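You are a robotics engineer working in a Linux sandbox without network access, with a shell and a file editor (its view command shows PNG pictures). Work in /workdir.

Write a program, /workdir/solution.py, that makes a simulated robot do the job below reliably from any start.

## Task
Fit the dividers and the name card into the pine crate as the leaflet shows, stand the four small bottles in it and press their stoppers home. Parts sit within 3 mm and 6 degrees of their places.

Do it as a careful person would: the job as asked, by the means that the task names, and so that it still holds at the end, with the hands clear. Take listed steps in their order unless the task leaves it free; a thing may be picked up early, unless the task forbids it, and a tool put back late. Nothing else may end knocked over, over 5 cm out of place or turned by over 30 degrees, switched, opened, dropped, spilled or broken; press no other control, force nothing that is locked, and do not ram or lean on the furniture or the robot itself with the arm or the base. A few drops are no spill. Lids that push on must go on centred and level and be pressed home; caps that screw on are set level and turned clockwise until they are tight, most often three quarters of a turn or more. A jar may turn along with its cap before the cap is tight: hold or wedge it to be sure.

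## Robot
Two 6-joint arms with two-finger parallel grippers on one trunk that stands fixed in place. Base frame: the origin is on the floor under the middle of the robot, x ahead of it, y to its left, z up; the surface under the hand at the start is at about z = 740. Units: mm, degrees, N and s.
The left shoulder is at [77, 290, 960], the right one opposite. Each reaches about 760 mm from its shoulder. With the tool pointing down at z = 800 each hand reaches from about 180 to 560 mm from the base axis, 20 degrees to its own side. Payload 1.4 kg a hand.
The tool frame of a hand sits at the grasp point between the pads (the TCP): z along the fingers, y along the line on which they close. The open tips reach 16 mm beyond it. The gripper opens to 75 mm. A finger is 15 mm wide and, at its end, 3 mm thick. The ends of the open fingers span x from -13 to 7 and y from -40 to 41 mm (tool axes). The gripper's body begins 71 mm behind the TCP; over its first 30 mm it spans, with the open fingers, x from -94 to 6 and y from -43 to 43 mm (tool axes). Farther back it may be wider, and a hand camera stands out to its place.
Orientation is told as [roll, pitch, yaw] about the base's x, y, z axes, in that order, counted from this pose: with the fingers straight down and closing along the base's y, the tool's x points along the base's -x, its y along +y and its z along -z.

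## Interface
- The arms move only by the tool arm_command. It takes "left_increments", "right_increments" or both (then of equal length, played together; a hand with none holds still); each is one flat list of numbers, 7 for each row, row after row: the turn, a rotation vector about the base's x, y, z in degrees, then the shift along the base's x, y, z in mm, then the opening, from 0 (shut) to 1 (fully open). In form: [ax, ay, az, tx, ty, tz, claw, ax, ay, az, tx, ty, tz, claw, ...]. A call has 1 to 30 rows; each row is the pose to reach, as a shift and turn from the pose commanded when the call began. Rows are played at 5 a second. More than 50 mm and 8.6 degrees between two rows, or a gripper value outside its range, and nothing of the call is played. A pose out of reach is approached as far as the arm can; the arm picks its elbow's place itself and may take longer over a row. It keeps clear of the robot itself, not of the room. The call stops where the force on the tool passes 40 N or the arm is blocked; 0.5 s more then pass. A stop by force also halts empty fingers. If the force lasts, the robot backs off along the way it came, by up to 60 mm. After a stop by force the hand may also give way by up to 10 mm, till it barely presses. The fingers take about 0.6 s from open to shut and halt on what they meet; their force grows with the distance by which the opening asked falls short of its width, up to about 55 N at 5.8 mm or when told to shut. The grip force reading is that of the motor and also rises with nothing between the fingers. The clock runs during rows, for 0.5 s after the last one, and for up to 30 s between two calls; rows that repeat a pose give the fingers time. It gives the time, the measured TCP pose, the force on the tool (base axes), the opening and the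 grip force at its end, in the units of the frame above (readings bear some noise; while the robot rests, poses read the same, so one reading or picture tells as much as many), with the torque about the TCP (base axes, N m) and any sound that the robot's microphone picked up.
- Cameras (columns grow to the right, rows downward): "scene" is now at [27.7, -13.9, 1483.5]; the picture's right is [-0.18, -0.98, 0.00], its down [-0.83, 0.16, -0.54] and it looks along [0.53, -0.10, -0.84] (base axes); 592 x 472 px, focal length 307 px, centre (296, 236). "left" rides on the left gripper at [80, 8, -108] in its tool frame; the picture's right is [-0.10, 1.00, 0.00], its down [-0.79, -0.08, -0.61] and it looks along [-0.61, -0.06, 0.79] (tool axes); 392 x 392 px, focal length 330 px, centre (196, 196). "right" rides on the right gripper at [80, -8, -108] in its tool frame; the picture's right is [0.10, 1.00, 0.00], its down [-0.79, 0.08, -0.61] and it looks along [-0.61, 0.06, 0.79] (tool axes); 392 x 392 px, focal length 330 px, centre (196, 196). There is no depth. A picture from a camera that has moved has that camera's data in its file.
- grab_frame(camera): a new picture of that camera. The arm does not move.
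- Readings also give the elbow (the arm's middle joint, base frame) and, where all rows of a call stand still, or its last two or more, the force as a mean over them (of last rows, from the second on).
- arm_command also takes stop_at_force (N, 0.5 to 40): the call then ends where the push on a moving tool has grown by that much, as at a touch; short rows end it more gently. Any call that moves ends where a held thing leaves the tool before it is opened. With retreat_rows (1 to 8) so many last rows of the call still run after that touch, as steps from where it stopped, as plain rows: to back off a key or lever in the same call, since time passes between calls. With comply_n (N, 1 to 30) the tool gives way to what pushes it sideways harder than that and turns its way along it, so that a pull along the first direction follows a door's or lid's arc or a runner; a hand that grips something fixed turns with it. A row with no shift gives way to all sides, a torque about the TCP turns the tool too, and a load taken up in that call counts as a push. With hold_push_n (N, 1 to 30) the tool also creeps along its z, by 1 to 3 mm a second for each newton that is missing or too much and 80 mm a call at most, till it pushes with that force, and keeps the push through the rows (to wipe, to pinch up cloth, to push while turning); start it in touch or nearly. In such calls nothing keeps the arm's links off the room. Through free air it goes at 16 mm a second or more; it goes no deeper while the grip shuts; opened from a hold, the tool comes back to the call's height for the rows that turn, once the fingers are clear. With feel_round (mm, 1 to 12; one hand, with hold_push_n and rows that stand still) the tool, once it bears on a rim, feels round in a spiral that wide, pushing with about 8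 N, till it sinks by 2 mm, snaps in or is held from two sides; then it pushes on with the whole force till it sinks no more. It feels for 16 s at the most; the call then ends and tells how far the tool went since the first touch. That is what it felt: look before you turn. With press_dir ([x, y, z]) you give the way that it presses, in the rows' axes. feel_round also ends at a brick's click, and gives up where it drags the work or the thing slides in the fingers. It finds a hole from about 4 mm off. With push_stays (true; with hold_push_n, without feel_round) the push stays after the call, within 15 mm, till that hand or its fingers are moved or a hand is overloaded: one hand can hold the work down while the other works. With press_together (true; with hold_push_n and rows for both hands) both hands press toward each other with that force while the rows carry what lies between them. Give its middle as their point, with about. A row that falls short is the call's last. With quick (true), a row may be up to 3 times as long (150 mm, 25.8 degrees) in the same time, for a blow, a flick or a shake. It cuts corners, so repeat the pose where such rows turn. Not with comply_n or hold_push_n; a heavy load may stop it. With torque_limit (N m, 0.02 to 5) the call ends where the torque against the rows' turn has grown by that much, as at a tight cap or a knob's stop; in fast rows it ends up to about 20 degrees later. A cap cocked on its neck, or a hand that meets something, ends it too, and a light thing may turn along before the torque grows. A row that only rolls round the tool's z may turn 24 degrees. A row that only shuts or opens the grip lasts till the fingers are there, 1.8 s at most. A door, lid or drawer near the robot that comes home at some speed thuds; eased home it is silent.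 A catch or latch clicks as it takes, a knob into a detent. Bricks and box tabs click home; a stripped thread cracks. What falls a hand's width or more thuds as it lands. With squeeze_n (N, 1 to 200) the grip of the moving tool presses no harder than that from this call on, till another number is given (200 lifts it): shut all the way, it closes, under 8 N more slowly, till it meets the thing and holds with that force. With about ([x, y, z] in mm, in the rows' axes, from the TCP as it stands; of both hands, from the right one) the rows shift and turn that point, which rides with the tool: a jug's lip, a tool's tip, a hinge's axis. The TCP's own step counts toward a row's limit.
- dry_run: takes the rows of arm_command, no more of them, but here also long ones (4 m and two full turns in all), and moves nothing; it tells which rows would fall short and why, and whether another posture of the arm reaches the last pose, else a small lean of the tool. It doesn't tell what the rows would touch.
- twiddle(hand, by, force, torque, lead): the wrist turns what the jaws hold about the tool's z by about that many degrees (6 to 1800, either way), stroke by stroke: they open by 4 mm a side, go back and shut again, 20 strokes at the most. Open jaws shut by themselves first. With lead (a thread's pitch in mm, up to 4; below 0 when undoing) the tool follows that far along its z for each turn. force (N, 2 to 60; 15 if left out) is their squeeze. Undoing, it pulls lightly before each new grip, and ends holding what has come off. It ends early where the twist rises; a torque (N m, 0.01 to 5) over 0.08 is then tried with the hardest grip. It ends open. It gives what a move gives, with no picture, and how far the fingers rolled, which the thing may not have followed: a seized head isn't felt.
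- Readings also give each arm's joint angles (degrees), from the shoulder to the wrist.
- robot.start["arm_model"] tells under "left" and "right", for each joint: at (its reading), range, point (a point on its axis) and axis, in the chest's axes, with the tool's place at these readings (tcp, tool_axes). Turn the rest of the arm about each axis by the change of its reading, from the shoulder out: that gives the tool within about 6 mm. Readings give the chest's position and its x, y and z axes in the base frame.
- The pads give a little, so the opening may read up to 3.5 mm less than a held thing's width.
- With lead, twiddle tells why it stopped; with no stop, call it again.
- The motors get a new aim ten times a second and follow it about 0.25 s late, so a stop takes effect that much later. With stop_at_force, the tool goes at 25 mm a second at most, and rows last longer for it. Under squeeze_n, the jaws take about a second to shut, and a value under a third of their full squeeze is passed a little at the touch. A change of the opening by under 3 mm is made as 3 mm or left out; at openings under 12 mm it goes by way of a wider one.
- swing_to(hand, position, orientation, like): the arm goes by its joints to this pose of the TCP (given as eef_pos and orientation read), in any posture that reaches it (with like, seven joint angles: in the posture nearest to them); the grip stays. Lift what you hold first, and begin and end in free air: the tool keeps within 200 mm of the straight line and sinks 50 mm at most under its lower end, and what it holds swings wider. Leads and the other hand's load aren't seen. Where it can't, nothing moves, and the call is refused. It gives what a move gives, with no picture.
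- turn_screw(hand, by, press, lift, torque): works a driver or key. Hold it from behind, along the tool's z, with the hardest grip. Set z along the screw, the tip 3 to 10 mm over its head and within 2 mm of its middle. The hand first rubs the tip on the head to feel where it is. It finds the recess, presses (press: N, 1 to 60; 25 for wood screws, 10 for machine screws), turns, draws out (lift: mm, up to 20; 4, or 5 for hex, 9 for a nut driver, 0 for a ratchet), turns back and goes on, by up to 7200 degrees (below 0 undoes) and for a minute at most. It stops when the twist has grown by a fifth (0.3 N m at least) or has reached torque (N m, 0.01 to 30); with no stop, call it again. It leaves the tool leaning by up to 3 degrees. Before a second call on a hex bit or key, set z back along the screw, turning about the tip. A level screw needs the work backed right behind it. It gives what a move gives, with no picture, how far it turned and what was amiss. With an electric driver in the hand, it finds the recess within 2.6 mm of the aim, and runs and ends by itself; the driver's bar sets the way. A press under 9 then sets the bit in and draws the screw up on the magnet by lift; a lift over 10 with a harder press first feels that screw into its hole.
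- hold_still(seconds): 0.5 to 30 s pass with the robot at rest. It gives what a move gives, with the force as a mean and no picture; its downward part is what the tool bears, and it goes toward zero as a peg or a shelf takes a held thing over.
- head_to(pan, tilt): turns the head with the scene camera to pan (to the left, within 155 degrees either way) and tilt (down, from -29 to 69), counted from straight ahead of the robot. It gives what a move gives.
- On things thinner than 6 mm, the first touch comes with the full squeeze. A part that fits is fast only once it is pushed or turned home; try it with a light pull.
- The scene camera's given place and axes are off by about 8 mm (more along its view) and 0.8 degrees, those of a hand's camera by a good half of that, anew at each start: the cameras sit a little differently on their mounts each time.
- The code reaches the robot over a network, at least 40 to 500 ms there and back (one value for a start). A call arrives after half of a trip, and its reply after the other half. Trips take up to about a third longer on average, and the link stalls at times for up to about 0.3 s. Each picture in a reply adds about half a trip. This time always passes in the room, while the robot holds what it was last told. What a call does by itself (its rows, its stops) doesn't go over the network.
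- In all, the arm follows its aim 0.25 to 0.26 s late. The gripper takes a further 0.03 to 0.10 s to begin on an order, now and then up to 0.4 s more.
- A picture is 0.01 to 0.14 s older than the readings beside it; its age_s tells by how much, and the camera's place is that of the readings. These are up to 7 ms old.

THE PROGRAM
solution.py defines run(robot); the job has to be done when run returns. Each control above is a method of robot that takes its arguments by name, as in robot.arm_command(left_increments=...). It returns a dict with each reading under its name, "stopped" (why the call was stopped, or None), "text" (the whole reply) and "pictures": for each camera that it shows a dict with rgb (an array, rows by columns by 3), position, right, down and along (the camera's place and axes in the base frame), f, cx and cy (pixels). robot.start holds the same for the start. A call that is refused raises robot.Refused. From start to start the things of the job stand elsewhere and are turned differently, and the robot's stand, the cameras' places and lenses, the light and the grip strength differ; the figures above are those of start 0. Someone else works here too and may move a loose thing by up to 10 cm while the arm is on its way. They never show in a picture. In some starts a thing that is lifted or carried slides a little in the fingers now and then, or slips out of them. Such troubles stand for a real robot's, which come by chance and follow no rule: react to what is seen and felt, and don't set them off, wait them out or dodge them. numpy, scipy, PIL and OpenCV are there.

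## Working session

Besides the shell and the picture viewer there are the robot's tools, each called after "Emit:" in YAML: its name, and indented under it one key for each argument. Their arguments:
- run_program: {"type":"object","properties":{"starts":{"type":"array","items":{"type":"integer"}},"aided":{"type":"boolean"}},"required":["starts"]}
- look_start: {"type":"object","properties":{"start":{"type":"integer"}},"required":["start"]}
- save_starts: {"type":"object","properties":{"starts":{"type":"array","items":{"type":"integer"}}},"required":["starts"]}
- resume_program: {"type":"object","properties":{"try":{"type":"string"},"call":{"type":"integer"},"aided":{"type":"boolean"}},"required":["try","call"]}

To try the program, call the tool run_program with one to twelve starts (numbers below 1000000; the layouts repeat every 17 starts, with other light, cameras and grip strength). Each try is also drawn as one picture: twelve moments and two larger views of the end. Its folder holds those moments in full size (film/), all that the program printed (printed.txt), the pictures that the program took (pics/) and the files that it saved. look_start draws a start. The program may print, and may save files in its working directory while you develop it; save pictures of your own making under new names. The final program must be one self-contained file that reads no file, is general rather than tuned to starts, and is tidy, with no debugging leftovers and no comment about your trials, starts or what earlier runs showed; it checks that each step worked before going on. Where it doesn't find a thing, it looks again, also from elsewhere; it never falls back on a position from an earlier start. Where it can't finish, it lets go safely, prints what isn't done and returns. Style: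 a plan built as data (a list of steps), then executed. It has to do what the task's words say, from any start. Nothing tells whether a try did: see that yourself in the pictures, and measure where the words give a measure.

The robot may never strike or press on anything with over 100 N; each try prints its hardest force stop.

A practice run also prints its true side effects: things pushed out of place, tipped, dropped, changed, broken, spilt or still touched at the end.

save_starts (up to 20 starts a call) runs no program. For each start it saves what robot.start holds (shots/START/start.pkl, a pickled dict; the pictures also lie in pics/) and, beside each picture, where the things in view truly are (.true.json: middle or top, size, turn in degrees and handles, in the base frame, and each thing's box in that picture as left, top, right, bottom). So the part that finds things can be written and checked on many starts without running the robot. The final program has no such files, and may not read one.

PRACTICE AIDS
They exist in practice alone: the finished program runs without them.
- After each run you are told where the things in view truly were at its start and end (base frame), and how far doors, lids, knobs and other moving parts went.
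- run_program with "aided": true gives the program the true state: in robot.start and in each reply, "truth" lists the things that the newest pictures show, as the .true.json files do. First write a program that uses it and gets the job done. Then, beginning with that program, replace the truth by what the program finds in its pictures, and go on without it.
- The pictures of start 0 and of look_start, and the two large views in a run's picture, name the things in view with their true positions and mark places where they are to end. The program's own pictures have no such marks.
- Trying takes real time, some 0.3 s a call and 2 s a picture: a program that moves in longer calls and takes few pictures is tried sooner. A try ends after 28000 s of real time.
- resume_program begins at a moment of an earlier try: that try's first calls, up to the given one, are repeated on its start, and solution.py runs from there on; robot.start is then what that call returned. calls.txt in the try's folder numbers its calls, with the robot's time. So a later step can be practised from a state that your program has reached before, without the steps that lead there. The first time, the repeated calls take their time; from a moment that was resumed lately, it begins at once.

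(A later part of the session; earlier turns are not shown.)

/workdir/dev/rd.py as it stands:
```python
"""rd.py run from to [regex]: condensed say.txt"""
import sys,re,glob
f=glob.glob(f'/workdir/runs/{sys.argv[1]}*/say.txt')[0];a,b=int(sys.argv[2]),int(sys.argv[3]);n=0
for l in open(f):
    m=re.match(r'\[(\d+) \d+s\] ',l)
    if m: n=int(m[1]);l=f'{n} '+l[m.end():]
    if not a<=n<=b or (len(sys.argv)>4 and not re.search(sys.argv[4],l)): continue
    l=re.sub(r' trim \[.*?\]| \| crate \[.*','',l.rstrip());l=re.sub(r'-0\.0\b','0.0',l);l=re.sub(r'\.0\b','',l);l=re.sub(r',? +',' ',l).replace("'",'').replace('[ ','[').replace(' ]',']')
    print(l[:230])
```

View /workdir/runs/021_start120/film.png

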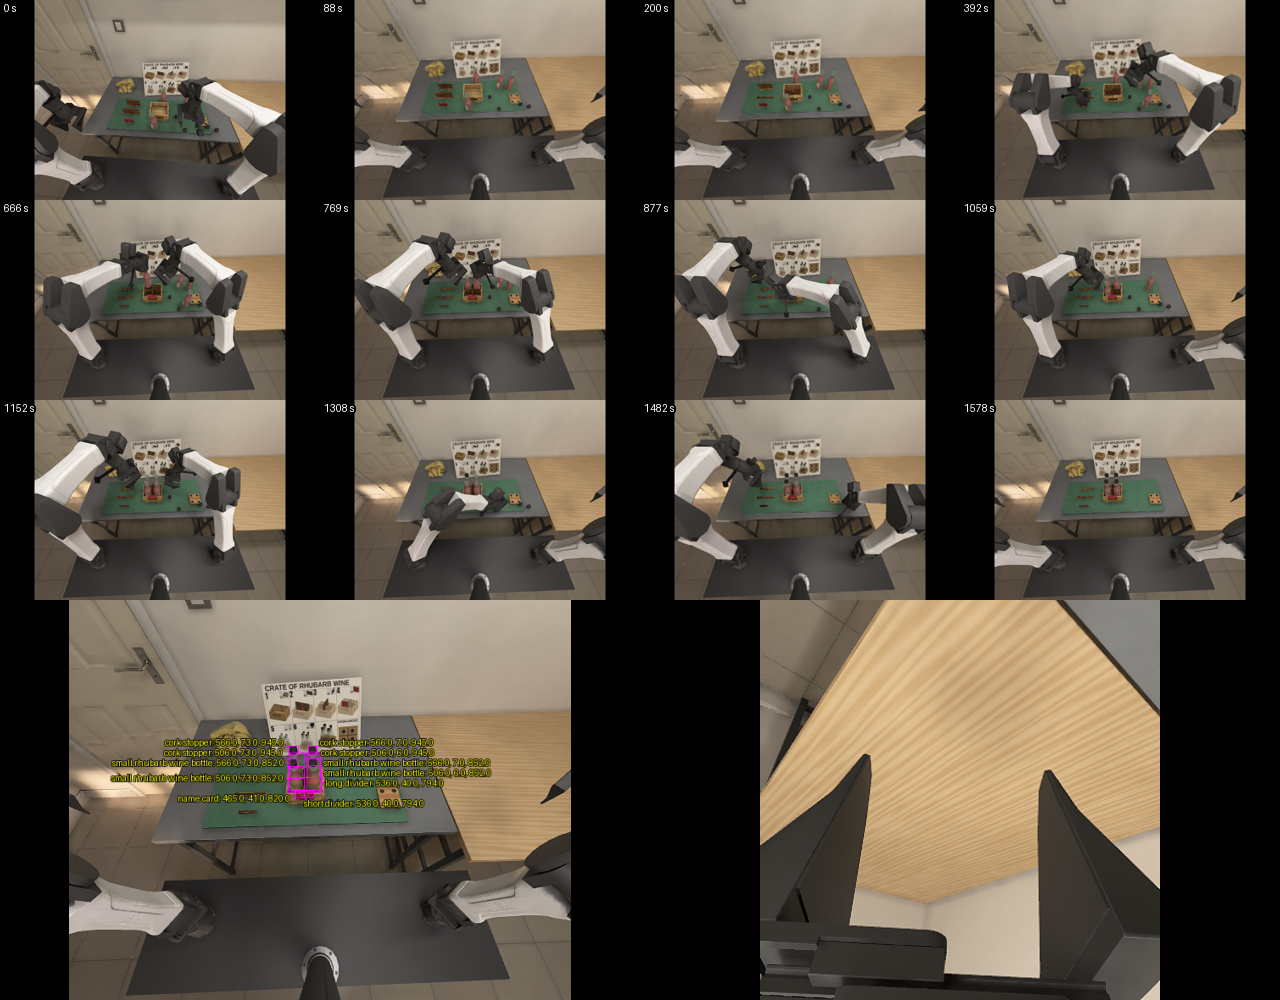

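Emit:
run_program:
  starts: [126,127,128,129,130,131,132,133,134,135,136,137]

```text
start 126: the program ran to its end; ended at 1233 s after 555 calls; force stops 0; side effects: none; picture: runs/022_start126/film.png
truly, at the start (base frame, mm): long divider middle [465.0, 320.0, 786.0], turned -90.0 degrees; short divider middle [555.0, 320.0, 786.0], turned -90.0 degrees; name card middle [385.0, 320.0, 775.0], turned -90.0 degrees; small rhubarb wine bottle middle [531.0, -180.0, 844.0], turned -86.0 degrees; small rhubarb wine bottle middle [507.0, -298.0, 844.0], turned 49.0 degrees; small rhubarb wine bottle middle [342.0, -9.0, 844.0], turned 157.0 degrees; small rhubarb wine bottle middle [352.0, -258.0, 844.0], turned -30.0 degrees; cork stopper middle [575.0, -75.0, 764.0], turned 104.0 degrees; cork stopper middle [339.0, -137.0, 764.0], turned -103.0 degrees; cork stopper middle [436.0, -305.0, 764.0], turned 81.0 degrees; cork stopper middle [353.0, -80.0, 764.0], turned 45.0 degrees; pine bottle crate middle [480.0, 90.0, 784.0], turned -90.0 degrees; green work board middle [485.0, 90.0, 752.0], turned -90.0 degrees
truly, at the end (base frame, mm): long divider middle [486.0, 90.0, 794.0], turned 90.0 degrees; short divider middle [486.0, 90.0, 794.0], turned 180.0 degrees; name card middle [415.0, 91.0, 820.0], turned -91.0 degrees; small rhubarb wine bottle middle [515.0, 58.0, 852.0], turned -47.0 degrees; small rhubarb wine bottle middle [456.0, 56.0, 852.0], turned 78.0 degrees; small rhubarb wine bottle middle [518.0, 125.0, 852.0], turned -155.0 degrees; small rhubarb wine bottle middle [455.0, 125.0, 852.0], turned 39.0 degrees; cork stopper middle [455.0, 125.0, 945.0], turned 125.0 degrees; cork stopper middle [515.0, 58.0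, 945.0], turned -73.0 degrees; cork stopper middle [456.0, 56.0, 945.0], turned -160.0 degrees; cork stopper middle [518.0, 125.0, 945.0], turned 104.0 degrees
The crate is complete.
calls 556 sim 1232.7 real 1245 cpu 75

start 127: the program ran to its end; ended at 1369 s after 578 calls; force stops 0; side effects: none; picture: runs/022_start127/film.png
truly, at the start (base frame, mm): long divider middle [515.0, 370.0, 786.0], turned -90.0 degrees; short divider middle [605.0, 370.0, 786.0], turned -90.0 degrees; name card middle [435.0, 370.0, 775.0], turned -90.0 degrees; small rhubarb wine bottle middle [654.0, -51.0, 844.0], turned 171.0 degrees; small rhubarb wine bottle middle [589.0, -202.0, 844.0], turned -30.0 degrees; small rhubarb wine bottle middle [390.0, 157.0, 844.0], turned 42.0 degrees; small rhubarb wine bottle middle [384.0, -208.0, 844.0], turned 101.0 degrees; cork stopper middle [423.0, -100.0, 764.0], turned -61.0 degrees; cork stopper middle [403.0, -34.0, 764.0], turned -11.0 degrees; cork stopper middle [604.0, -135.0, 764.0], turned 113.0 degrees; cork stopper middle [522.0, -302.0, 755.0], turned -3.0 degrees; pine bottle crate middle [530.0, 140.0, 784.0], turned -90.0 degrees; green work board middle [535.0, 140.0, 752.0], turned -90.0 degrees
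truly, at the end (base frame, mm): long divider middle [536.0, 140.0, 794.0], turned -90.0 degrees; short divider middle [536.0, 140.0, 794.0], turned 179.0 degrees; name card middle [465.0, 141.0, 820.0], turned -90.0 degrees; small rhubarb wine bottle middle [565.0, 105.0, 852.0], turned -170.0 degrees; small rhubarb wine bottle middle [505.0, 107.0, 852.0], turned -8.0 degrees; small rhubarb wine bottle middle [567.0, 173.0, 852.0], turned 52.0 degrees; small rhubarb wine bottle middle [507.0, 176.0, 852.0], turned 151.0 degrees; cork stopper middle [565.0, 105.0, 945.0], turned -31.0 degrees; cork stopper middle [567.0, 173.0, 945.0], turned 18.0 degrees; cork stopper middle [507.0, 176.0, 945.0], turned 133.0 degrees; cork stopper middle [505.0, 107.0, 945.0], turned -5.0 degrees
Trouble in 'put in the stopper of the front right bottle': the stopper is not where it was seen
The crate is complete.
calls 579 sim 1369.3 real 1364 cpu 78

start 128: the program ran to its end; ended at 1609 s after 591 calls; force stops 0; side effects: none; picture: runs/022_start128/film.png
truly, at the start (base frame, mm): long divider middle [415.0, 270.0, 786.0], turned -90.0 degrees; short divider middle [505.0, 270.0, 786.0], turned -90.0 degrees; name card middle [335.0, 270.0, 775.0], turned -90.0 degrees; small rhubarb wine bottle middle [291.0, -310.0, 844.0], turned -89.0 degrees; small rhubarb wine bottle middle [278.0, 27.0, 844.0], turned -29.0 degrees; small rhubarb wine bottle middle [490.0, -482.0, 765.0], turned 179.0 degrees; small rhubarb wine bottle middle [491.0, -285.0, 844.0], turned 111.0 degrees; cork stopper middle [533.0, -14.0, 764.0], turned -117.0 degrees; cork stopper middle [322.0, -132.0, 764.0], turned 18.0 degrees; cork stopper middle [482.0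, -103.0, 764.0], turned -72.0 degrees; cork stopper middle [271.0, -379.0, 755.0], turned 113.0 degrees; pine bottle crate middle [430.0, 40.0, 784.0], turned -90.0 degrees; green work board middle [435.0, 40.0, 752.0], turned -90.0 degrees
truly, at the end (base frame, mm): long divider middle [436.0, 40.0, 794.0], turned -90.0 degrees; short divider middle [435.0, 40.0, 794.0], turned 0.0 degrees; name card middle [365.0, 40.0, 820.0], turned -90.0 degrees; small rhubarb wine bottle middle [466.0, 6.0, 852.0], turned -15.0 degrees; small rhubarb wine bottle middle [466.0, 74.0, 852.0], turned 32.0 degrees; small rhubarb wine bottle middle [405.0, 5.0, 852.0], turned -42.0 degrees; small rhubarb wine bottle middle [406.0, 72.0, 852.0], turned 160.0 degrees; cork stopper middle [565.0, 37.0, 762.0], turned -121.0 degrees; cork stopper middle [466.0, 74.0, 945.0], turned 50.0 degrees; cork stopper middle [466.0, 6.0, 945.0], turned -64.0 degrees; cork stopper middle [406.0, 72.0, 945.0], turned -98.0 degrees
Trouble in 'have all stoppers within reach': the fingers missed the stopper
Trouble in 'have all stoppers within reach': the fingers missed the stopper
Trouble in 'have all stoppers within reach': the fingers missed the stopper
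Trouble in 'put in the stopper of the front right bottle': found no part that could be brought there
Trouble in 'put in the stopper of the front right bottle': found no part that could be brought there
Trouble in 'put in the stopper of the front right bottle': found no part that could be brought there
Trouble in 'put in the stopper of the front right bottle': found no part that could be brought there
Trouble in 'put in the stopper of the front right bottle': found no part that could be brought there
Trouble in 'put in the stopper of the front right bottle': found no part that could be brought there
Trouble in 'put in the stopper of the front right bottle': found no part that could be brought there
Trouble in 'put in the stopper of the front right bottle': found no part that could be brought there
Not done: put in the stopper of the front right bottle; press home the stopper of the front right bottle; look over the bottles
calls 592 sim 1608.1 real 1681 cpu 230

start 129: the program ran to its end; ended at 1474 s after 671 calls; force stops 0; side effects: none; picture: runs/022_start129/film.png
truly, at the start (base frame, mm): long divider middle [415.0, 320.0, 786.0], turned -90.0 degrees; short divider middle [505.0, 320.0, 786.0], turned -90.0 degrees; name card middle [335.0, 320.0, 775.0], turned -90.0 degrees; small rhubarb wine bottle middle [537.0, -137.0, 844.0], turned 4.0 degrees; small rhubarb wine bottle middle [316.0, -155.0, 844.0], turned 18.0 degrees; small rhubarb wine bottle middle [281.0, 11.0, 844.0], turned -7.0 degrees; small rhubarb wine bottle middle [399.0, -441.0, 765.0], turned 4.0 degrees; cork stopper middle [461.0, -47.0, 764.0], turned -143.0 degrees; cork stopper middle [518.0, -235.0, 764.0], turned -16.0 degrees; cork stopper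 middle [455.0, -174.0, 764.0], turned -101.0 degrees; cork stopper middle [546.0, -78.0, 764.0], turned -87.0 degrees; pine bottle crate middle [430.0, 90.0, 784.0], turned -90.0 degrees; green work board middle [435.0, 90.0, 752.0], turned -90.0 degrees
truly, at the end (base frame, mm): long divider middle [436.0, 90.0, 794.0], turned 90.0 degrees; short divider middle [436.0, 90.0, 794.0], turned -180.0 degrees; name card middle [365.0, 90.0, 820.0], turned -90.0 degrees; small rhubarb wine bottle middle [406.0, 124.0, 852.0], turned 14.0 degrees; small rhubarb wine bottle middle [466.0, 56.0, 852.0], turned 28.0 degrees; small rhubarb wine bottle middle [466.0, 124.0, 852.0], turned 87.0 degrees; small rhubarb wine bottle middle [404.0, 56.0, 852.0], turned 71.0 degrees; cork stopper middle [466.0, 124.0, 945.0], turned -175.0 degrees; cork stopper middle [404.0, 56.0, 945.0], turned 23.0 degrees; cork stopper middle [406.0, 124.0, 945.0], turned -84.0 degrees; cork stopper middle [466.0, 56.0, 945.0], turned -66.0 degrees
The crate is complete.
calls 672 sim 1474.3 real 1485 cpu 85

start 130: the program ran to its end; ended at 676 s after 303 calls; force stops 0; side effects: none; picture: runs/022_start130/film.png
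truly, at the start (base frame, mm): long divider middle [415.0, 420.0, 786.0], turned -90.0 degrees; short divider middle [505.0, 420.0, 786.0], turned -90.0 degrees; name card middle [335.0, 420.0, 775.0], turned -90.0 degrees; small rhubarb wine bottle middle [326.0, 64.0, 844.0], turned 36.0 degrees; small rhubarb wine bottle middle [482.0, 41.0, 844.0], turned 140.0 degrees; small rhubarb wine bottle middle [527.0, -146.0, 844.0], turned 34.0 degrees; small rhubarb wine bottle middle [379.0, -51.0, 844.0], turned 174.0 degrees; cork stopper middle [277.0, -85.0, 764.0], turned -71.0 degrees; cork stopper middle [309.0, -194.0, 764.0], turned -47.0 degrees; cork stopper middle [315.0, 181.0, 764.0], turned 85.0 degrees; cork stopper middle [457.0, -241.0, 755.0], turned 163.0 degrees; pine bottle crate middle [430.0, 190.0, 784.0], turned -90.0 degrees; green work board middle [435.0, 190.0, 752.0], turned -90.0 degrees
truly, at the end (base frame, mm): long divider middle [435.0, 190.0, 794.0], turned 90.0 degrees; short divider middle [435.0, 190.0, 794.0], turned 180.0 degrees; name card middle [365.0, 191.0, 820.0], turned -90.0 degrees; small rhubarb wine bottle middle [465.0, 223.0, 852.0], turned 66.0 degrees; small rhubarb wine bottle middle [466.0, 158.0, 852.0], turned 111.0 degrees; small rhubarb wine bottle middle [576.0, -37.0, 774.0], turned -25.0 degrees; small rhubarb wine bottle middle [407.0, 226.0, 852.0], turned -146.0 degrees; cork stopper middle [277.0, -85.0, 764.0], turned -71.0 degrees; cork stopper middle [309.0, -194.0, 764.0], turned -47.0 degrees; cork stopper middle [315.0, 181.0, 764.0], turned 85.0 degrees; cork stopper middle [457.0, -241.0, 755.0], turned 163.0 degrees
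Trouble in 'have all stoppers within reach': the stopper is not where it was seen
Trouble in 'stand the front right bottle in the crate': the bottle is not where it was seen
Trouble in 'stand the front right bottle in the crate': found no part that could be brought there
Trouble in 'stand the front right bottle in the crate': found no part that could be brought there
Trouble in 'stand the front right bottle in the crate': found no part that could be brought there
Trouble in 'stand the front right bottle in the crate': found no part that could be brought there
Trouble in 'stand the front right bottle in the crate': found no part that could be brought there
Trouble in 'stand the front right bottle in the crate': found no part that could be brought there
Trouble in 'stand the front right bottle in the crate': found no part that could be brought there
Not done: stand the front right bottle in the crate; put in the stopper of the back left bottle; press home the stopper of the back left bottle; put in the stopper of the back right bottle; press home the stopper of the back right bottle; put in the stopper of the front left bottle; press home the stopper of the front left bottle; put in the stopper of the front right bottle; press home the stopper of the front right bottle; look over the bottles
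calls 304 sim 655.5 real 695 cpu 76

start 131: the program ran to its end; ended at 1089 s after 474 calls; force stops 0; side effects: none; picture: runs/022_start131/film.png
truly, at the start (base frame, mm): long divider middle [465.0, 370.0, 786.0], turned -90.0 degrees; short divider middle [555.0, 370.0, 786.0], turned -90.0 degrees; name card middle [385.0, 370.0, 775.0], turned -90.0 degrees; small rhubarb wine bottle middle [479.0, -74.0, 844.0], turned -177.0 degrees; small rhubarb wine bottle middle [542.0, -207.0, 844.0], turned -50.0 degrees; small rhubarb wine bottle middle [573.0, 11.0, 844.0], turned -69.0 degrees; small rhubarb wine bottle middle [602.0, 96.0, 844.0], turned -172.0 degrees; cork stopper middle [358.0, -117.0, 764.0], turned 140.0 degrees; cork stopper middle [518.0, -300.0, 755.0], turned -176.0 degrees; cork stopper middle [357.0, 107.0, 764.0], turned -115.0 degrees; cork stopper middle [413.0, -294.0, 755.0], turned 126.0 degrees
truly, at the end (base frame, mm): long divider middle [486.0, 140.0, 794.0], turned 90.0 degrees; short divider middle [485.0, 140.0, 794.0], turned 180.0 degrees; name card middle [415.0, 140.0, 820.0], turned -90.0 degrees; small rhubarb wine bottle middle [515.0, 173.0, 852.0], turned -147.0 degrees; small rhubarb wine bottle middle [455.0, 105.0, 852.0], turned -35.0 degrees; small rhubarb wine bottle middle [515.0, 106.0, 852.0], turned -65.0 degrees; small rhubarb wine bottle middle [456.0, 175.0, 852.0], turned 154.0 degrees; cork stopper middle [515.0, 106.0, 945.0], turned 173.0 degrees; cork stopper middle [455.0, 105.0, 945.0], turned -126.0 degrees; cork stopper middle [515.0, 173.0, 945.0], turned -135.0 degrees; cork stopper middle [456.0, 175.0, 945.0], turned 123.0 degrees
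Trouble in 'stand the front right bottle in the crate': the right arm was stopped: stopped in row 4 (right hand): the held thing left the tool; the commanded pose is now the measured one
The crate is complete.
calls 475 sim 1089.1 real 1097 cpu 65

start 132: the program ran to its end; ended at 1365 s after 604 calls; force stops 0; side effects: none; picture: runs/022_start132/film.png
truly, at the start (base frame, mm): long divider middle [465.0, 270.0, 786.0], turned -90.0 degrees; short divider middle [555.0, 270.0, 786.0], turned -90.0 degrees; name card middle [385.0, 270.0, 775.0], turned -90.0 degrees; small rhubarb wine bottle middle [349.0, 56.0, 844.0], turned -77.0 degrees; small rhubarb wine bottle middle [620.0, -92.0, 844.0], turned 150.0 degrees; small rhubarb wine bottle middle [524.0, -196.0, 844.0], turned 89.0 degrees; small rhubarb wine bottle middle [600.0, -266.0, 844.0], turned 127.0 degrees; cork stopper middle [400.0, -399.0, 755.0], turned -81.0 degrees; cork stopper middle [380.0, -89.0, 764.0], turned 174.0 degrees; cork stopper middle [341.0, -177.0, 764.0], turned -64.0 degrees; cork stopper middle [332.0, -277.0, 764.0], turned -45.0 degrees; pine bottle crate middle [480.0, 40.0, 784.0], turned -90.0 degrees; green work board middle [485.0, 40.0, 752.0], turned -90.0 degrees
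truly, at the end (base frame, mm): long divider middle [485.0, 40.0, 794.0], turned -90.0 degrees; short divider middle [485.0, 40.0, 794.0], turned 0.0 degrees; name card middle [414.0, 41.0, 820.0], turned -90.0 degrees; small rhubarb wine bottle middle [516.0, 76.0, 852.0], turned -87.0 degrees; small rhubarb wine bottle middle [456.0, 74.0, 852.0], turned 171.0 degrees; small rhubarb wine bottle middle [515.0, 6.0, 852.0], turned 120.0 degrees; small rhubarb wine bottle middle [456.0, 6.0, 852.0], turned 158.0 degrees; cork stopper middle [456.0, 6.0, 945.0], turned -3.0 degrees; cork stopper middle [516.0, 76.0, 945.0], turned -166.0 degrees; cork stopper middle [515.0, 6.0, 945.0], turned -35.0 degrees; cork stopper middle [456.0, 74.0, 945.0], turned 70.0 degrees
The crate is complete.
calls 605 sim 1364.5 real 1383 cpu 72

start 133: the program ran to its end; ended at 1448 s after 596 calls; force stops 0; side effects: none; picture: runs/022_start133/film.png
truly, at the start (base frame, mm): long divider middle [515.0, 220.0, 786.0], turned -90.0 degrees; short divider middle [605.0, 220.0, 786.0], turned -90.0 degrees; name card middle [435.0, 220.0, 775.0], turned -90.0 degrees; small rhubarb wine bottle middle [381.0, -319.0, 844.0], turned 103.0 degrees; small rhubarb wine bottle middle [409.0, -446.0, 835.0], turned 153.0 degrees; small rhubarb wine bottle middle [662.0, -118.0, 844.0], turned -88.0 degrees; small rhubarb wine bottle middle [654.0, -252.0, 844.0], turned 8.0 degrees; cork stopper middle [380.0, -253.0, 764.0], turned 126.0 degrees; cork stopper middle [585.0, -288.0, 764.0], turned 39.0 degrees; cork stopper middle [485.0, -242.0, 764.0], turned -37.0 degrees; cork stopper middle [455.0, -149.0, 764.0], turned 130.0 degrees; pine bottle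 crate middle [530.0, -10.0, 784.0], turned -90.0 degrees; green work board middle [535.0, -10.0, 752.0], turned -90.0 degrees
truly, at the end (base frame, mm): long divider middle [536.0, -11.0, 794.0], turned -90.0 degrees; short divider middle [536.0, -10.0, 794.0], turned 0.0 degrees; name card middle [466.0, -11.0, 820.0], turned -90.0 degrees; small rhubarb wine bottle middle [566.0, -46.0, 852.0], turned 143.0 degrees; small rhubarb wine bottle middle [506.0, -45.0, 852.0], turned -156.0 degrees; small rhubarb wine bottle middle [566.0, 23.0, 852.0], turned -78.0 degrees; small rhubarb wine bottle middle [505.0, 25.0, 852.0], turned 37.0 degrees; cork stopper middle [566.0, -46.0, 945.0], turned 99.0 degrees; cork stopper middle [506.0, -45.0, 945.0], turned 69.0 degrees; cork stopper middle [505.0, 25.0, 945.0], turned -7.0 degrees; cork stopper middle [566.0, 23.0, 945.0], turned 128.0 degrees
The crate is complete.
calls 597 sim 1447.7 real 1432 cpu 69

start 134: the program ran to its end; ended at 1484 s after 621 calls; force stops 0; side effects: none; picture: runs/022_start134/film.png
truly, at the start (base frame, mm): long divider middle [515.0, 370.0, 786.0], turned -90.0 degrees; short divider middle [605.0, 370.0, 786.0], turned -90.0 degrees; name card middle [435.0, 370.0, 775.0], turned -90.0 degrees; small rhubarb wine bottle middle [485.0, 23.0, 844.0], turned 11.0 degrees; small rhubarb wine bottle middle [398.0, -230.0, 844.0], turned 130.0 degrees; small rhubarb wine bottle middle [659.0, 128.0, 844.0], turned 147.0 degrees; small rhubarb wine bottle middle [623.0, -236.0, 844.0], turned -166.0 degrees; cork stopper middle [616.0, -3.0, 764.0], turned -74.0 degrees; cork stopper middle [419.0, -46.0, 764.0], turned 21.0 degrees; cork stopper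 middle [399.0, 37.0, 764.0], turned 150.0 degrees; cork stopper middle [518.0, -81.0, 764.0], turned -47.0 degrees; pine bottle crate middle [530.0, 140.0, 784.0], turned -90.0 degrees; green work board middle [535.0, 140.0, 752.0], turned -90.0 degrees
truly, at the end (base frame, mm): long divider middle [535.0, 140.0, 794.0], turned 90.0 degrees; short divider middle [535.0, 140.0, 794.0], turned 180.0 degrees; name card middle [464.0, 140.0, 820.0], turned -90.0 degrees; small rhubarb wine bottle middle [564.0, 174.0, 852.0], turned 31.0 degrees; small rhubarb wine bottle middle [504.0, 173.0, 852.0], turned -180.0 degrees; small rhubarb wine bottle middle [564.0, 105.0, 852.0], turned 156.0 degrees; small rhubarb wine bottle middle [504.0, 105.0, 852.0], turned -145.0 degrees; cork stopper middle [504.0, 105.0, 945.0], turned -94.0 degrees; cork stopper middle [564.0, 105.0, 945.0], turned 42.0 degrees; cork stopper middle [564.0, 174.0, 945.0], turned -180.0 degrees; cork stopper middle [504.0, 173.0, 945.0], turned -19.0 degrees
The crate is complete.
calls 622 sim 1483.4 real 1535 cpu 72

start 135: the program ran to its end; ended at 1377 s after 641 calls; force stops 0; side effects: none; picture: runs/022_start135/film.png
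truly, at the start (base frame, mm): long divider middle [415.0, 320.0, 786.0], turned -90.0 degrees; short divider middle [505.0, 320.0, 786.0], turned -90.0 degrees; name card middle [335.0, 320.0, 775.0], turned -90.0 degrees; small rhubarb wine bottle middle [286.0, -100.0, 844.0], turned -68.0 degrees; small rhubarb wine bottle middle [474.0, -430.0, 765.0], turned -177.0 degrees; small rhubarb wine bottle middle [277.0, 75.0, 844.0], turned 41.0 degrees; small rhubarb wine bottle middle [476.0, -218.0, 844.0], turned 142.0 degrees; cork stopper middle [389.0, -135.0, 764.0], turned 119.0 degrees; cork stopper middle [392.0, -306.0, 764.0], turned -38.0 degrees; cork stopper middle [282.0, -175.0, 764.0], turned -97.0 degrees; cork stopper middle [321.0, -346.0, 755.0], turned -95.0 degrees; pine bottle crate middle [430.0, 90.0, 784.0], turned -90.0 degrees; green work board middle [435.0, 90.0, 752.0], turned -90.0 degrees
truly, at the end (base frame, mm): long divider middle [436.0, 90.0, 794.0], turned 90.0 degrees; short divider middle [435.0, 90.0, 794.0], turned 180.0 degrees; name card middle [365.0, 90.0, 820.0], turned -90.0 degrees; small rhubarb wine bottle middle [465.0, 57.0, 852.0], turned -68.0 degrees; small rhubarb wine bottle middle [406.0, 56.0, 852.0], turned 100.0 degrees; small rhubarb wine bottle middle [466.0, 124.0, 852.0], turned 124.0 degrees; small rhubarb wine bottle middle [406.0, 124.0, 852.0], turned 177.0 degrees; cork stopper middle [466.0, 124.0, 945.0], turned 150.0 degrees; cork stopper middle [406.0, 124.0, 945.0], turned 113.0 degrees; cork stopper middle [465.0, 57.0, 945.0], turned -20.0 degrees; cork stopper middle [406.0, 56.0, 945.0], turned -105.0 degrees
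Trouble in 'stand the front right bottle in the crate': the right arm was stopped: stopped in row 4 (right hand): the held thing left the tool; the commanded pose is now the measured one
The crate is complete.
calls 642 sim 1376.8 real 1402 cpu 82

start 136: the program ran to its end; ended at 1481 s after 659 calls; force stops 0; side effects: none; picture: runs/022_start136/film.png
truly, at the start (base frame, mm): long divider middle [465.0, 270.0, 786.0], turned -90.0 degrees; short divider middle [555.0, 270.0, 786.0], turned -90.0 degrees; name card middle [385.0, 270.0, 775.0], turned -90.0 degrees; small rhubarb wine bottle middle [353.0, -196.0, 844.0], turned 67.0 degrees; small rhubarb wine bottle middle [329.0, -327.0, 844.0], turned -106.0 degrees; small rhubarb wine bottle middle [617.0, -68.0, 844.0], turned -83.0 degrees; small rhubarb wine bottle middle [363.0, 12.0, 844.0], turned -163.0 degrees; cork stopper middle [454.0, -141.0, 764.0], turned -155.0 degrees; cork stopper middle [570.0, -337.0, 764.0], turned -75.0 degrees; cork stopper middle [488.0, -329.0, 764.0], turned -140.0 degrees; cork stopper middle [580.0, -263.0, 764.0], turned 100.0 degrees; pine bottle crate middle [480.0, 40.0, 784.0], turned -90.0 degrees; green work board middle [485.0, 40.0, 752.0], turned -90.0 degrees
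truly, at the end (base frame, mm): long divider middle [485.0, 40.0, 794.0], turned -90.0 degrees; short divider middle [485.0, 40.0, 794.0], turned 0.0 degrees; name card middle [415.0, 40.0, 820.0], turned -90.0 degrees; small rhubarb wine bottle middle [514.0, 73.0, 852.0], turned 127.0 degrees; small rhubarb wine bottle middle [455.0, 5.0, 852.0], turned -66.0 degrees; small rhubarb wine bottle middle [516.0, 7.0, 852.0], turned -63.0 degrees; small rhubarb wine bottle middle [456.0, 75.0, 852.0], turned 168.0 degrees; cork stopper middle [514.0, 73.0, 945.0], turned -132.0 degrees; cork stopper middle [455.0, 5.0, 945.0], turned -24.0 degrees; cork stopper middle [456.0, 75.0, 945.0], turned -92.0 degrees; cork stopper middle [516.0, 7.0, 945.0], turned 129.0 degrees
The crate is complete.
calls 660 sim 1481.0 real 1487 cpu 77

start 137: the program ran to its end; ended at 1073 s after 514 calls; force stops 0; side effects: none; picture: runs/022_start137/film.png
truly, at the start (base frame, mm): long divider middle [515.0, 270.0, 786.0], turned -90.0 degrees; short divider middle [605.0, 270.0, 786.0], turned -90.0 degrees; name card middle [435.0, 270.0, 775.0], turned -90.0 degrees; small rhubarb wine bottle middle [609.0, -189.0, 844.0], turned 137.0 degrees; small rhubarb wine bottle middle [407.0, 69.0, 844.0], turned 144.0 degrees; small rhubarb wine bottle middle [590.0, -269.0, 844.0], turned 85.0 degrees; small rhubarb wine bottle middle [646.0, 8.0, 844.0], turned 74.0 degrees; cork stopper middle [404.0, -395.0, 755.0], turned 65.0 degrees; cork stopper middle [421.0, -330.0, 764.0], turned -15.0 degrees; cork stopper middle [386.0, -158.0, 764.0], turned 135.0 degrees; cork stopper middle [496.0, -97.0, 764.0], turned -137.0 degrees
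truly, at the end (base frame, mm): long divider middle [536.0, 40.0, 794.0], turned -90.0 degrees; short divider middle [535.0, 40.0, 794.0], turned 0.0 degrees; name card middle [465.0, 41.0, 820.0], turned -90.0 degrees; small rhubarb wine bottle middle [505.0, 75.0, 852.0], turned 175.0 degrees; small rhubarb wine bottle middle [565.0, 6.0, 852.0], turned 124.0 degrees; small rhubarb wine bottle middle [507.0, 6.0, 852.0], turned 115.0 degrees; small rhubarb wine bottle middle [565.0, 75.0, 852.0], turned 75.0 degrees; cork stopper middle [507.0, 6.0, 945.0], turned 143.0 degrees; cork stopper middle [505.0, 75.0, 945.0], turned 4.0 degrees; cork stopper middle [565.0, 6.0, 945.0], turned 167.0 degrees; cork stopper middle [565.0, 75.0, 945.0], turned -166.0 degrees
The crate is complete.
calls 515 sim 1073.3 real 1139 cpu 66
```

```bash
cd /workdir && python3 dev/rd.py 022_start128 0 900 '=====|plan|TROUBLE|RETRY|closed|lifted|down|updated' | cut -c1-170 | head -70
```

```text
0 ===== map the table and calibrate the hands
26 ===== fit the long divider
26 plan long divider [413. 273. 786.] 0 left tilt 0 [-0. 31. 69.] lean 0 score 39 direct
34 closed 4.6 lag [-0.04 0.15 -0.11] off [0.16 0.05 -0.13 -0.09 -0.08 -0.08]
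35 lifted 4.6 [-0.93 0.25 -1.21]
63 ===== fit the short divider
63 plan short divider [503. 274. 786.] 0 left tilt 10 [-0. -29. 69.] lean 0 score 32 direct
69 closed 4.6 lag [-0.31 0.57 0.74] off [0. -0.1 -0.02 -0.55 0.29 0.9]
70 lifted 4.6 [-1.63 0.25 -1.82]
95 ===== fit the name card
95 plan name card [333. 272. 775.] 0 left tilt 0 [-0. 13. 51.] lean 0 score 27 direct
101 closed 2.5 lag [0.29 0.56 0.38] off [-0.11 0.09 -0.07 -0.47 -0.18 0.4]
102 lifted 2.5 [0.11 0.25 -0.54]
133 ===== have all stoppers within reach
139 updated stopper 1
139 plan stopper [533. -10. 764.] 0 left tilt 25 0 lean 0 score 14 (array([356. -197. 749.]) 0)
146 closed 0 lag [-1.03 -0.11 -1.03] off [-0.06 -0.01 0.03 -1.38 0.14 -0.5]
146 TROUBLE the fingers missed the stopper
146 ===== have all stoppers within reach
151 plan stopper [533. -10. 764.] 0 left tilt 25 0 lean 0 score 14 (array([356. -197. 749.]) 0)
158 closed 0 lag [1.34 0.22 0.89] off [-0.16 0.19 0.02 1.69 -0.14 0.2]
158 TROUBLE the fingers missed the stopper
158 ===== have all stoppers within reach
163 plan stopper [533. -10. 764.] 0 left tilt 25 0 lean 0 score 14 (array([356. -197. 749.]) 0)
170 closed 0 lag [0.97 -0.22 2.91] off [-0.15 0.07 -0.15 2.15 0.27 2.21]
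170 TROUBLE the fingers missed the stopper
170 ===== stand the back left bottle in the crate
175 plan bottle [276. 29. 845.] 0 left tilt 40 [-2. 0. 180.] lean 0 score 38 direct
182 closed 26.5 lag [-0.5 -1.15 0.52] off [-0.26 -0.04 0.03 1.1 1.2 -0.27]
183 lifted 26.5 [0.36 -1.79 -0.27]
221 closed 26.2 lag [-0.2 0.62 1.26] off [0.01 -0.17 -0.18 -0.41 -0.69 1.57]
222 lifted 26.2 [2.11 -2.5 1.4]
237 ===== stand the back right bottle in the crate
237 plan bottle [292. -306. 845.] 0 right tilt 35 [-2. 0. 180.] lean 0 score 39 direct
244 closed 26.5 lag [-0.05 0.15 0.17] off [0.11 0.01 0.1 0.02 -0.21 0.19]
245 lifted 26.2 [-1.09 -0.34 -1.05]
285 ===== stand the front left bottle in the crate
285 plan bottle [494. -282. 843.] 0 right tilt 35 [-2. 0. 180.] lean 0 score 34 direct
294 closed 25.8 lag [-0.16 -0.07 0.02] off [0.09 -0.13 0.08 -0.44 -0.03 0.33]
295 lifted 25.5 [-1.09 0.4 -0.83]
342 closed 25.5 lag [-0.52 0.51 0.7] off [-0.18 0.01 -0.18 -0.28 -0.02 0.91]
343 lifted 25.5 [0.91 -0.97 0.21]
357 ===== stand the front right bottle in the crate
357 plan bottle [495. -480. 765.] 90 right tilt 70 [-4. 0. 80.] lean 90 score 15 (array([552. -301. 749.]) 0)
364 closed 50.1 lag [-0.12 0.65 -0.43] off [-0.24 -0.09 -0.24 -0.51 0.02 -0.49]
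365 lifted 50.1 [-0.6 -0.13 -2.36]
372 down lag [-0.61 0.14 -0.78]
373 down lag [1.01 0.44 1.22]
374 down lag [2.72 0.01 4.25]
378 plan bottle [554. -301. 844.] 0 right tilt 25 [-2. 0. 180.] lean 0 score 39 direct
386 closed 25.5 lag [0.1 -0.17 -0.97] off [-0.27 -0.2 0.06 -0.89 1.02 -0.66]
387 lifted 25.5 [-0.04 -0.12 2.01]
435 ===== put in the stopper of the back left bottle
435 plan stopper [323. -129. 764.] 0 left tilt 25 [-4. 0. 32.] lean 0 score 33 direct
444 closed 27.6 lag [0.58 -0.56 -1.22] off [-0.04 -0.01 0.02 0.17 -0.2 -1.43]
445 lifted 27.6 [-0.21 0.95 -1.74]
463 ===== press home the stopper of the back left bottle
472 ===== put in the stopper of the back right bottle
472 plan stopper [483. -99. 764.] 0 right tilt 30 [-5. 0. 32.] lean 0 score 32 direct
479 closed 27.6 lag [-0.41 -0.21 -1.23] off [-0.04 -0.13 -0.14 -1.09 -0.03 -0.79]
480 lifted 27.6 [-0.83 -0.92 -1.77]
501 ===== press home the stopper of the back right bottle
509 ===== put in the stopper of the front left bottle
509 plan stopper [273. -375. 755.] 0 right tilt 30 [-5. 0. 32.] lean 0 score 30 direct
516 closed 27.1 lag [-1.03 -0.41 -0.07] off [-0.3 -0.02 0.07 0.46 1.11 -0.35]
517 lifted 27.1 [0.17 -0.81 -0.33]
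538 ===== press home the stopper of the front left bottle
546 ===== put in the stopper of the front right bottle
546 TROUBLE found no part that could be brought there
546 ===== put in the stopper of the front right bottle
```

```bash
cd /workdir && python3 dev/rd.py 022_start130 0 900 '=====|plan|TROUBLE|RETRY|closed|updated|survey' | cut -c1-230 | head -70
```

```text
0 ===== map the table and calibrate the hands
6 survey None [(array([389. -35. 749.]) 0 1) (array([492. 59. 749.]) 0 1) (array([335. 80. 749.]) 0 0.97) (array([538. -129. 749.]) 0 0.97)]
6 survey None [(array([467. -223. 740.]) 0 1) (array([287. -69. 749.]) 0 1) (array([322. 196. 749.]) 0 1) (array([320. -177. 749.]) 0 0.96) (array([226. -201. 740.]) 0 0.65) (array([222. -157. 740.]) 0 0.6) (array([651. 531. 740.]
27 ===== fit the long divider
27 plan long divider [421. 437. 786.] 0 left tilt 0 [-0. -31. 69.] lean 0 score 39 direct
34 closed 4.8 lag [0.53 -0.34 -0.05] off [-0.08 -0.13 0.05 -0.51 0.58 -0.12]
38 survey None [(array([492. 59. 749.]) 0 0.99) (array([389. -35. 749.]) 0 0.99) (array([538. -129. 749.]) 0 0.97) (array([335. 81. 749.]) 0 0.96)]
57 ===== fit the short divider
57 plan short divider [511. 437. 786.] 0 left tilt 0 [-0. 29. 69.] lean 0 score 34 direct
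64 closed 4.8 lag [-0.05 0.23 -0.28] off [-0.03 -0. -0.16 0.22 -0.09 -0.28]
68 survey None [(array([388. -36. 749.]) 0 0.99) (array([334. 79. 749.]) 0 0.94) (array([642. 96. 740.]) 0 0.6)]
85 ===== fit the name card
85 plan name card [341. 436. 775.] 0 left tilt 0 [-0. 13. 51.] lean 0 score 27 direct
91 closed 2.7 lag [0.61 0.38 0.02] off [-0.02 0.02 -0.18 -0.35 -0.55 0.04]
95 survey None [(array([388. -36. 749.]) 0 1) (array([334. 79. 749.]) 0 0.95)]
114 ===== have all stoppers within reach
114 plan stopper [322. 196. 764.] 0 right tilt 30 0 lean 0 score 23 (array([559. -17. 749.]) 0)
120 survey right []
120 TROUBLE the stopper is not where it was seen
120 ===== stand the back left bottle in the crate
124 survey None [(array([389. -35. 749.]) 0 0.99) (array([492. 59. 749.]) 0 0.99) (array([538. -129. 749.]) 0 0.97) (array([334. 80. 749.]) 0 0.96)]
124 survey None [(array([467. -223. 740.]) 0 1) (array([287. -69. 749.]) 0 1) (array([322. 196. 749.]) 0 1) (array([320. -177. 749.]) 0 0.96) (array([226. -202. 740.]) 0 0.59)]
124 plan bottle [335. 80. 844.] 0 left tilt 25 [-2. 0. 180.] lean 0 score 41 direct
132 closed 25.8 lag [0.33 0.31 -0.31] off [0.15 -0.15 -0.02 -0.51 -0.91 -0.11]
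135 survey None [(array([389. -35. 749.]) 0 0.99) (array([538. -129. 749.]) 0 0.97)]
164 ===== stand the back right bottle in the crate
164 plan bottle [492. 59. 844.] 0 left tilt 25 [-2. 0. 180.] lean 0 score 40 direct
172 closed 26.2 lag [0.47 0.09 0.75] off [0.1 0.02 0.08 0.72 -0.51 0.5]
175 survey None [(array([389. -35. 749.]) 0 0.99) (array([538. -129. 749.]) 0 0.97)]
210 closed 26.2 lag [0.14 -0.08 0.09] off [0.05 -0.05 -0.1 0.02 -0.34 0.09]
231 closed 26.2 lag [0.62 0. -0.12] off [-0.01 -0.12 -0.08 -0.12 -0.62 -0.07]
245 ===== stand the front left bottle in the crate
245 plan bottle [389. -35. 844.] 0 left tilt 25 [-2. 0. 180.] lean 0 score 41 direct
253 closed 26.2 lag [-0.1 0.25 -0.14] off [0.08 -0.32 -0.04 -1.2 -0.36 0.38]
256 survey None []
287 ===== stand the front right bottle in the crate
287 plan bottle [538. -129. 844.] 0 left tilt 55 [-2. 0. 179.] lean 0 score 36 direct
294 TROUBLE the bottle is not where it was seen
294 ===== stand the front right bottle in the crate
297 survey None [(array([553. -109. 774.]) 90 0.69)]
297 survey None [(array([467. -223. 740.]) 0 1) (array([287. -69. 749.]) 0 1) (array([322. 196. 749.]) 0 1) (array([320. -177. 749.]) 0 0.96) (array([227. -202. 740.]) 0 0.61)]
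297 TROUBLE found no part that could be brought there
297 ===== stand the front right bottle in the crate
298 survey None [(array([553. -109. 774.]) 90 0.67)]
298 survey None [(array([467. -223. 740.]) 0 1) (array([287. -69. 749.]) 0 1) (array([322. 196. 749.]) 0 1) (array([320. -177. 749.]) 0 0.96) (array([225. -201. 740.]) 0 0.62)]
298 TROUBLE found no part that could be brought there
298 ===== stand the front right bottle in the crate
299 survey None [(array([552. -109. 774.]) 90 0.68)]
299 survey None [(array([467. -223. 740.]) 0 1) (array([287. -69. 749.]) 0 1) (array([322. 196. 749.]) 0 1) (array([320. -177. 749.]) 0 0.96) (array([226. -202. 740.]) 0 0.65)]
299 TROUBLE found no part that could be brought there
299 ===== stand the front right bottle in the crate
300 survey None [(array([552. -109. 774.]) 90 0.68)]
300 survey None [(array([467. -223. 740.]) 0 1) (array([287. -69. 749.]) 0 1) (array([322. 196. 749.]) 0 1) (array([320. -177. 749.]) 0 0.96) (array([222. -201. 740.]) 0 0.75)]
300 TROUBLE found no part that could be brought there
300 ===== stand the front right bottle in the crate
301 survey None [(array([553. -109. 774.]) 90 0.69)]
301 survey None [(array([467. -223. 740.]) 0 1) (array([287. -69. 749.]) 0 1) (array([322. 196. 749.]) 0 1) (array([320. -177. 749.]) 0 0.96) (array([226. -201. 740.]) 0 0.64)]
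301 TROUBLE found no part that could be brought there
301 ===== stand the front right bottle in the crate
302 survey None [(array([552. -109. 774.]) 90 0.69)]
302 survey None [(array([467. -223. 740.]) 0 1) (array([287. -69. 749.]) 0 1) (array([322. 196. 749.]) 0 1) (array([320. -177. 749.]) 0 0.96) (array([229. -239. 740.]) 0 0.64) (array([227. -202. 740.]) 0 0.64)]
302 TROUBLE found no part that could be brought there
302 ===== stand the front right bottle in the crate
303 survey None [(array([552. -109. 774.]) 90 0.68)]
303 survey None [(array([467. -223. 740.]) 0 1) (array([287. -69. 749.]) 0 1) (array([322. 196. 749.]) 0 1) (array([320. -177. 749.]) 0 0.96) (array([225. -201. 740.]) 0 0.58) (array([231. -240. 740.]) 0 0.55)]
303 TROUBLE found no part that could be brought there
```

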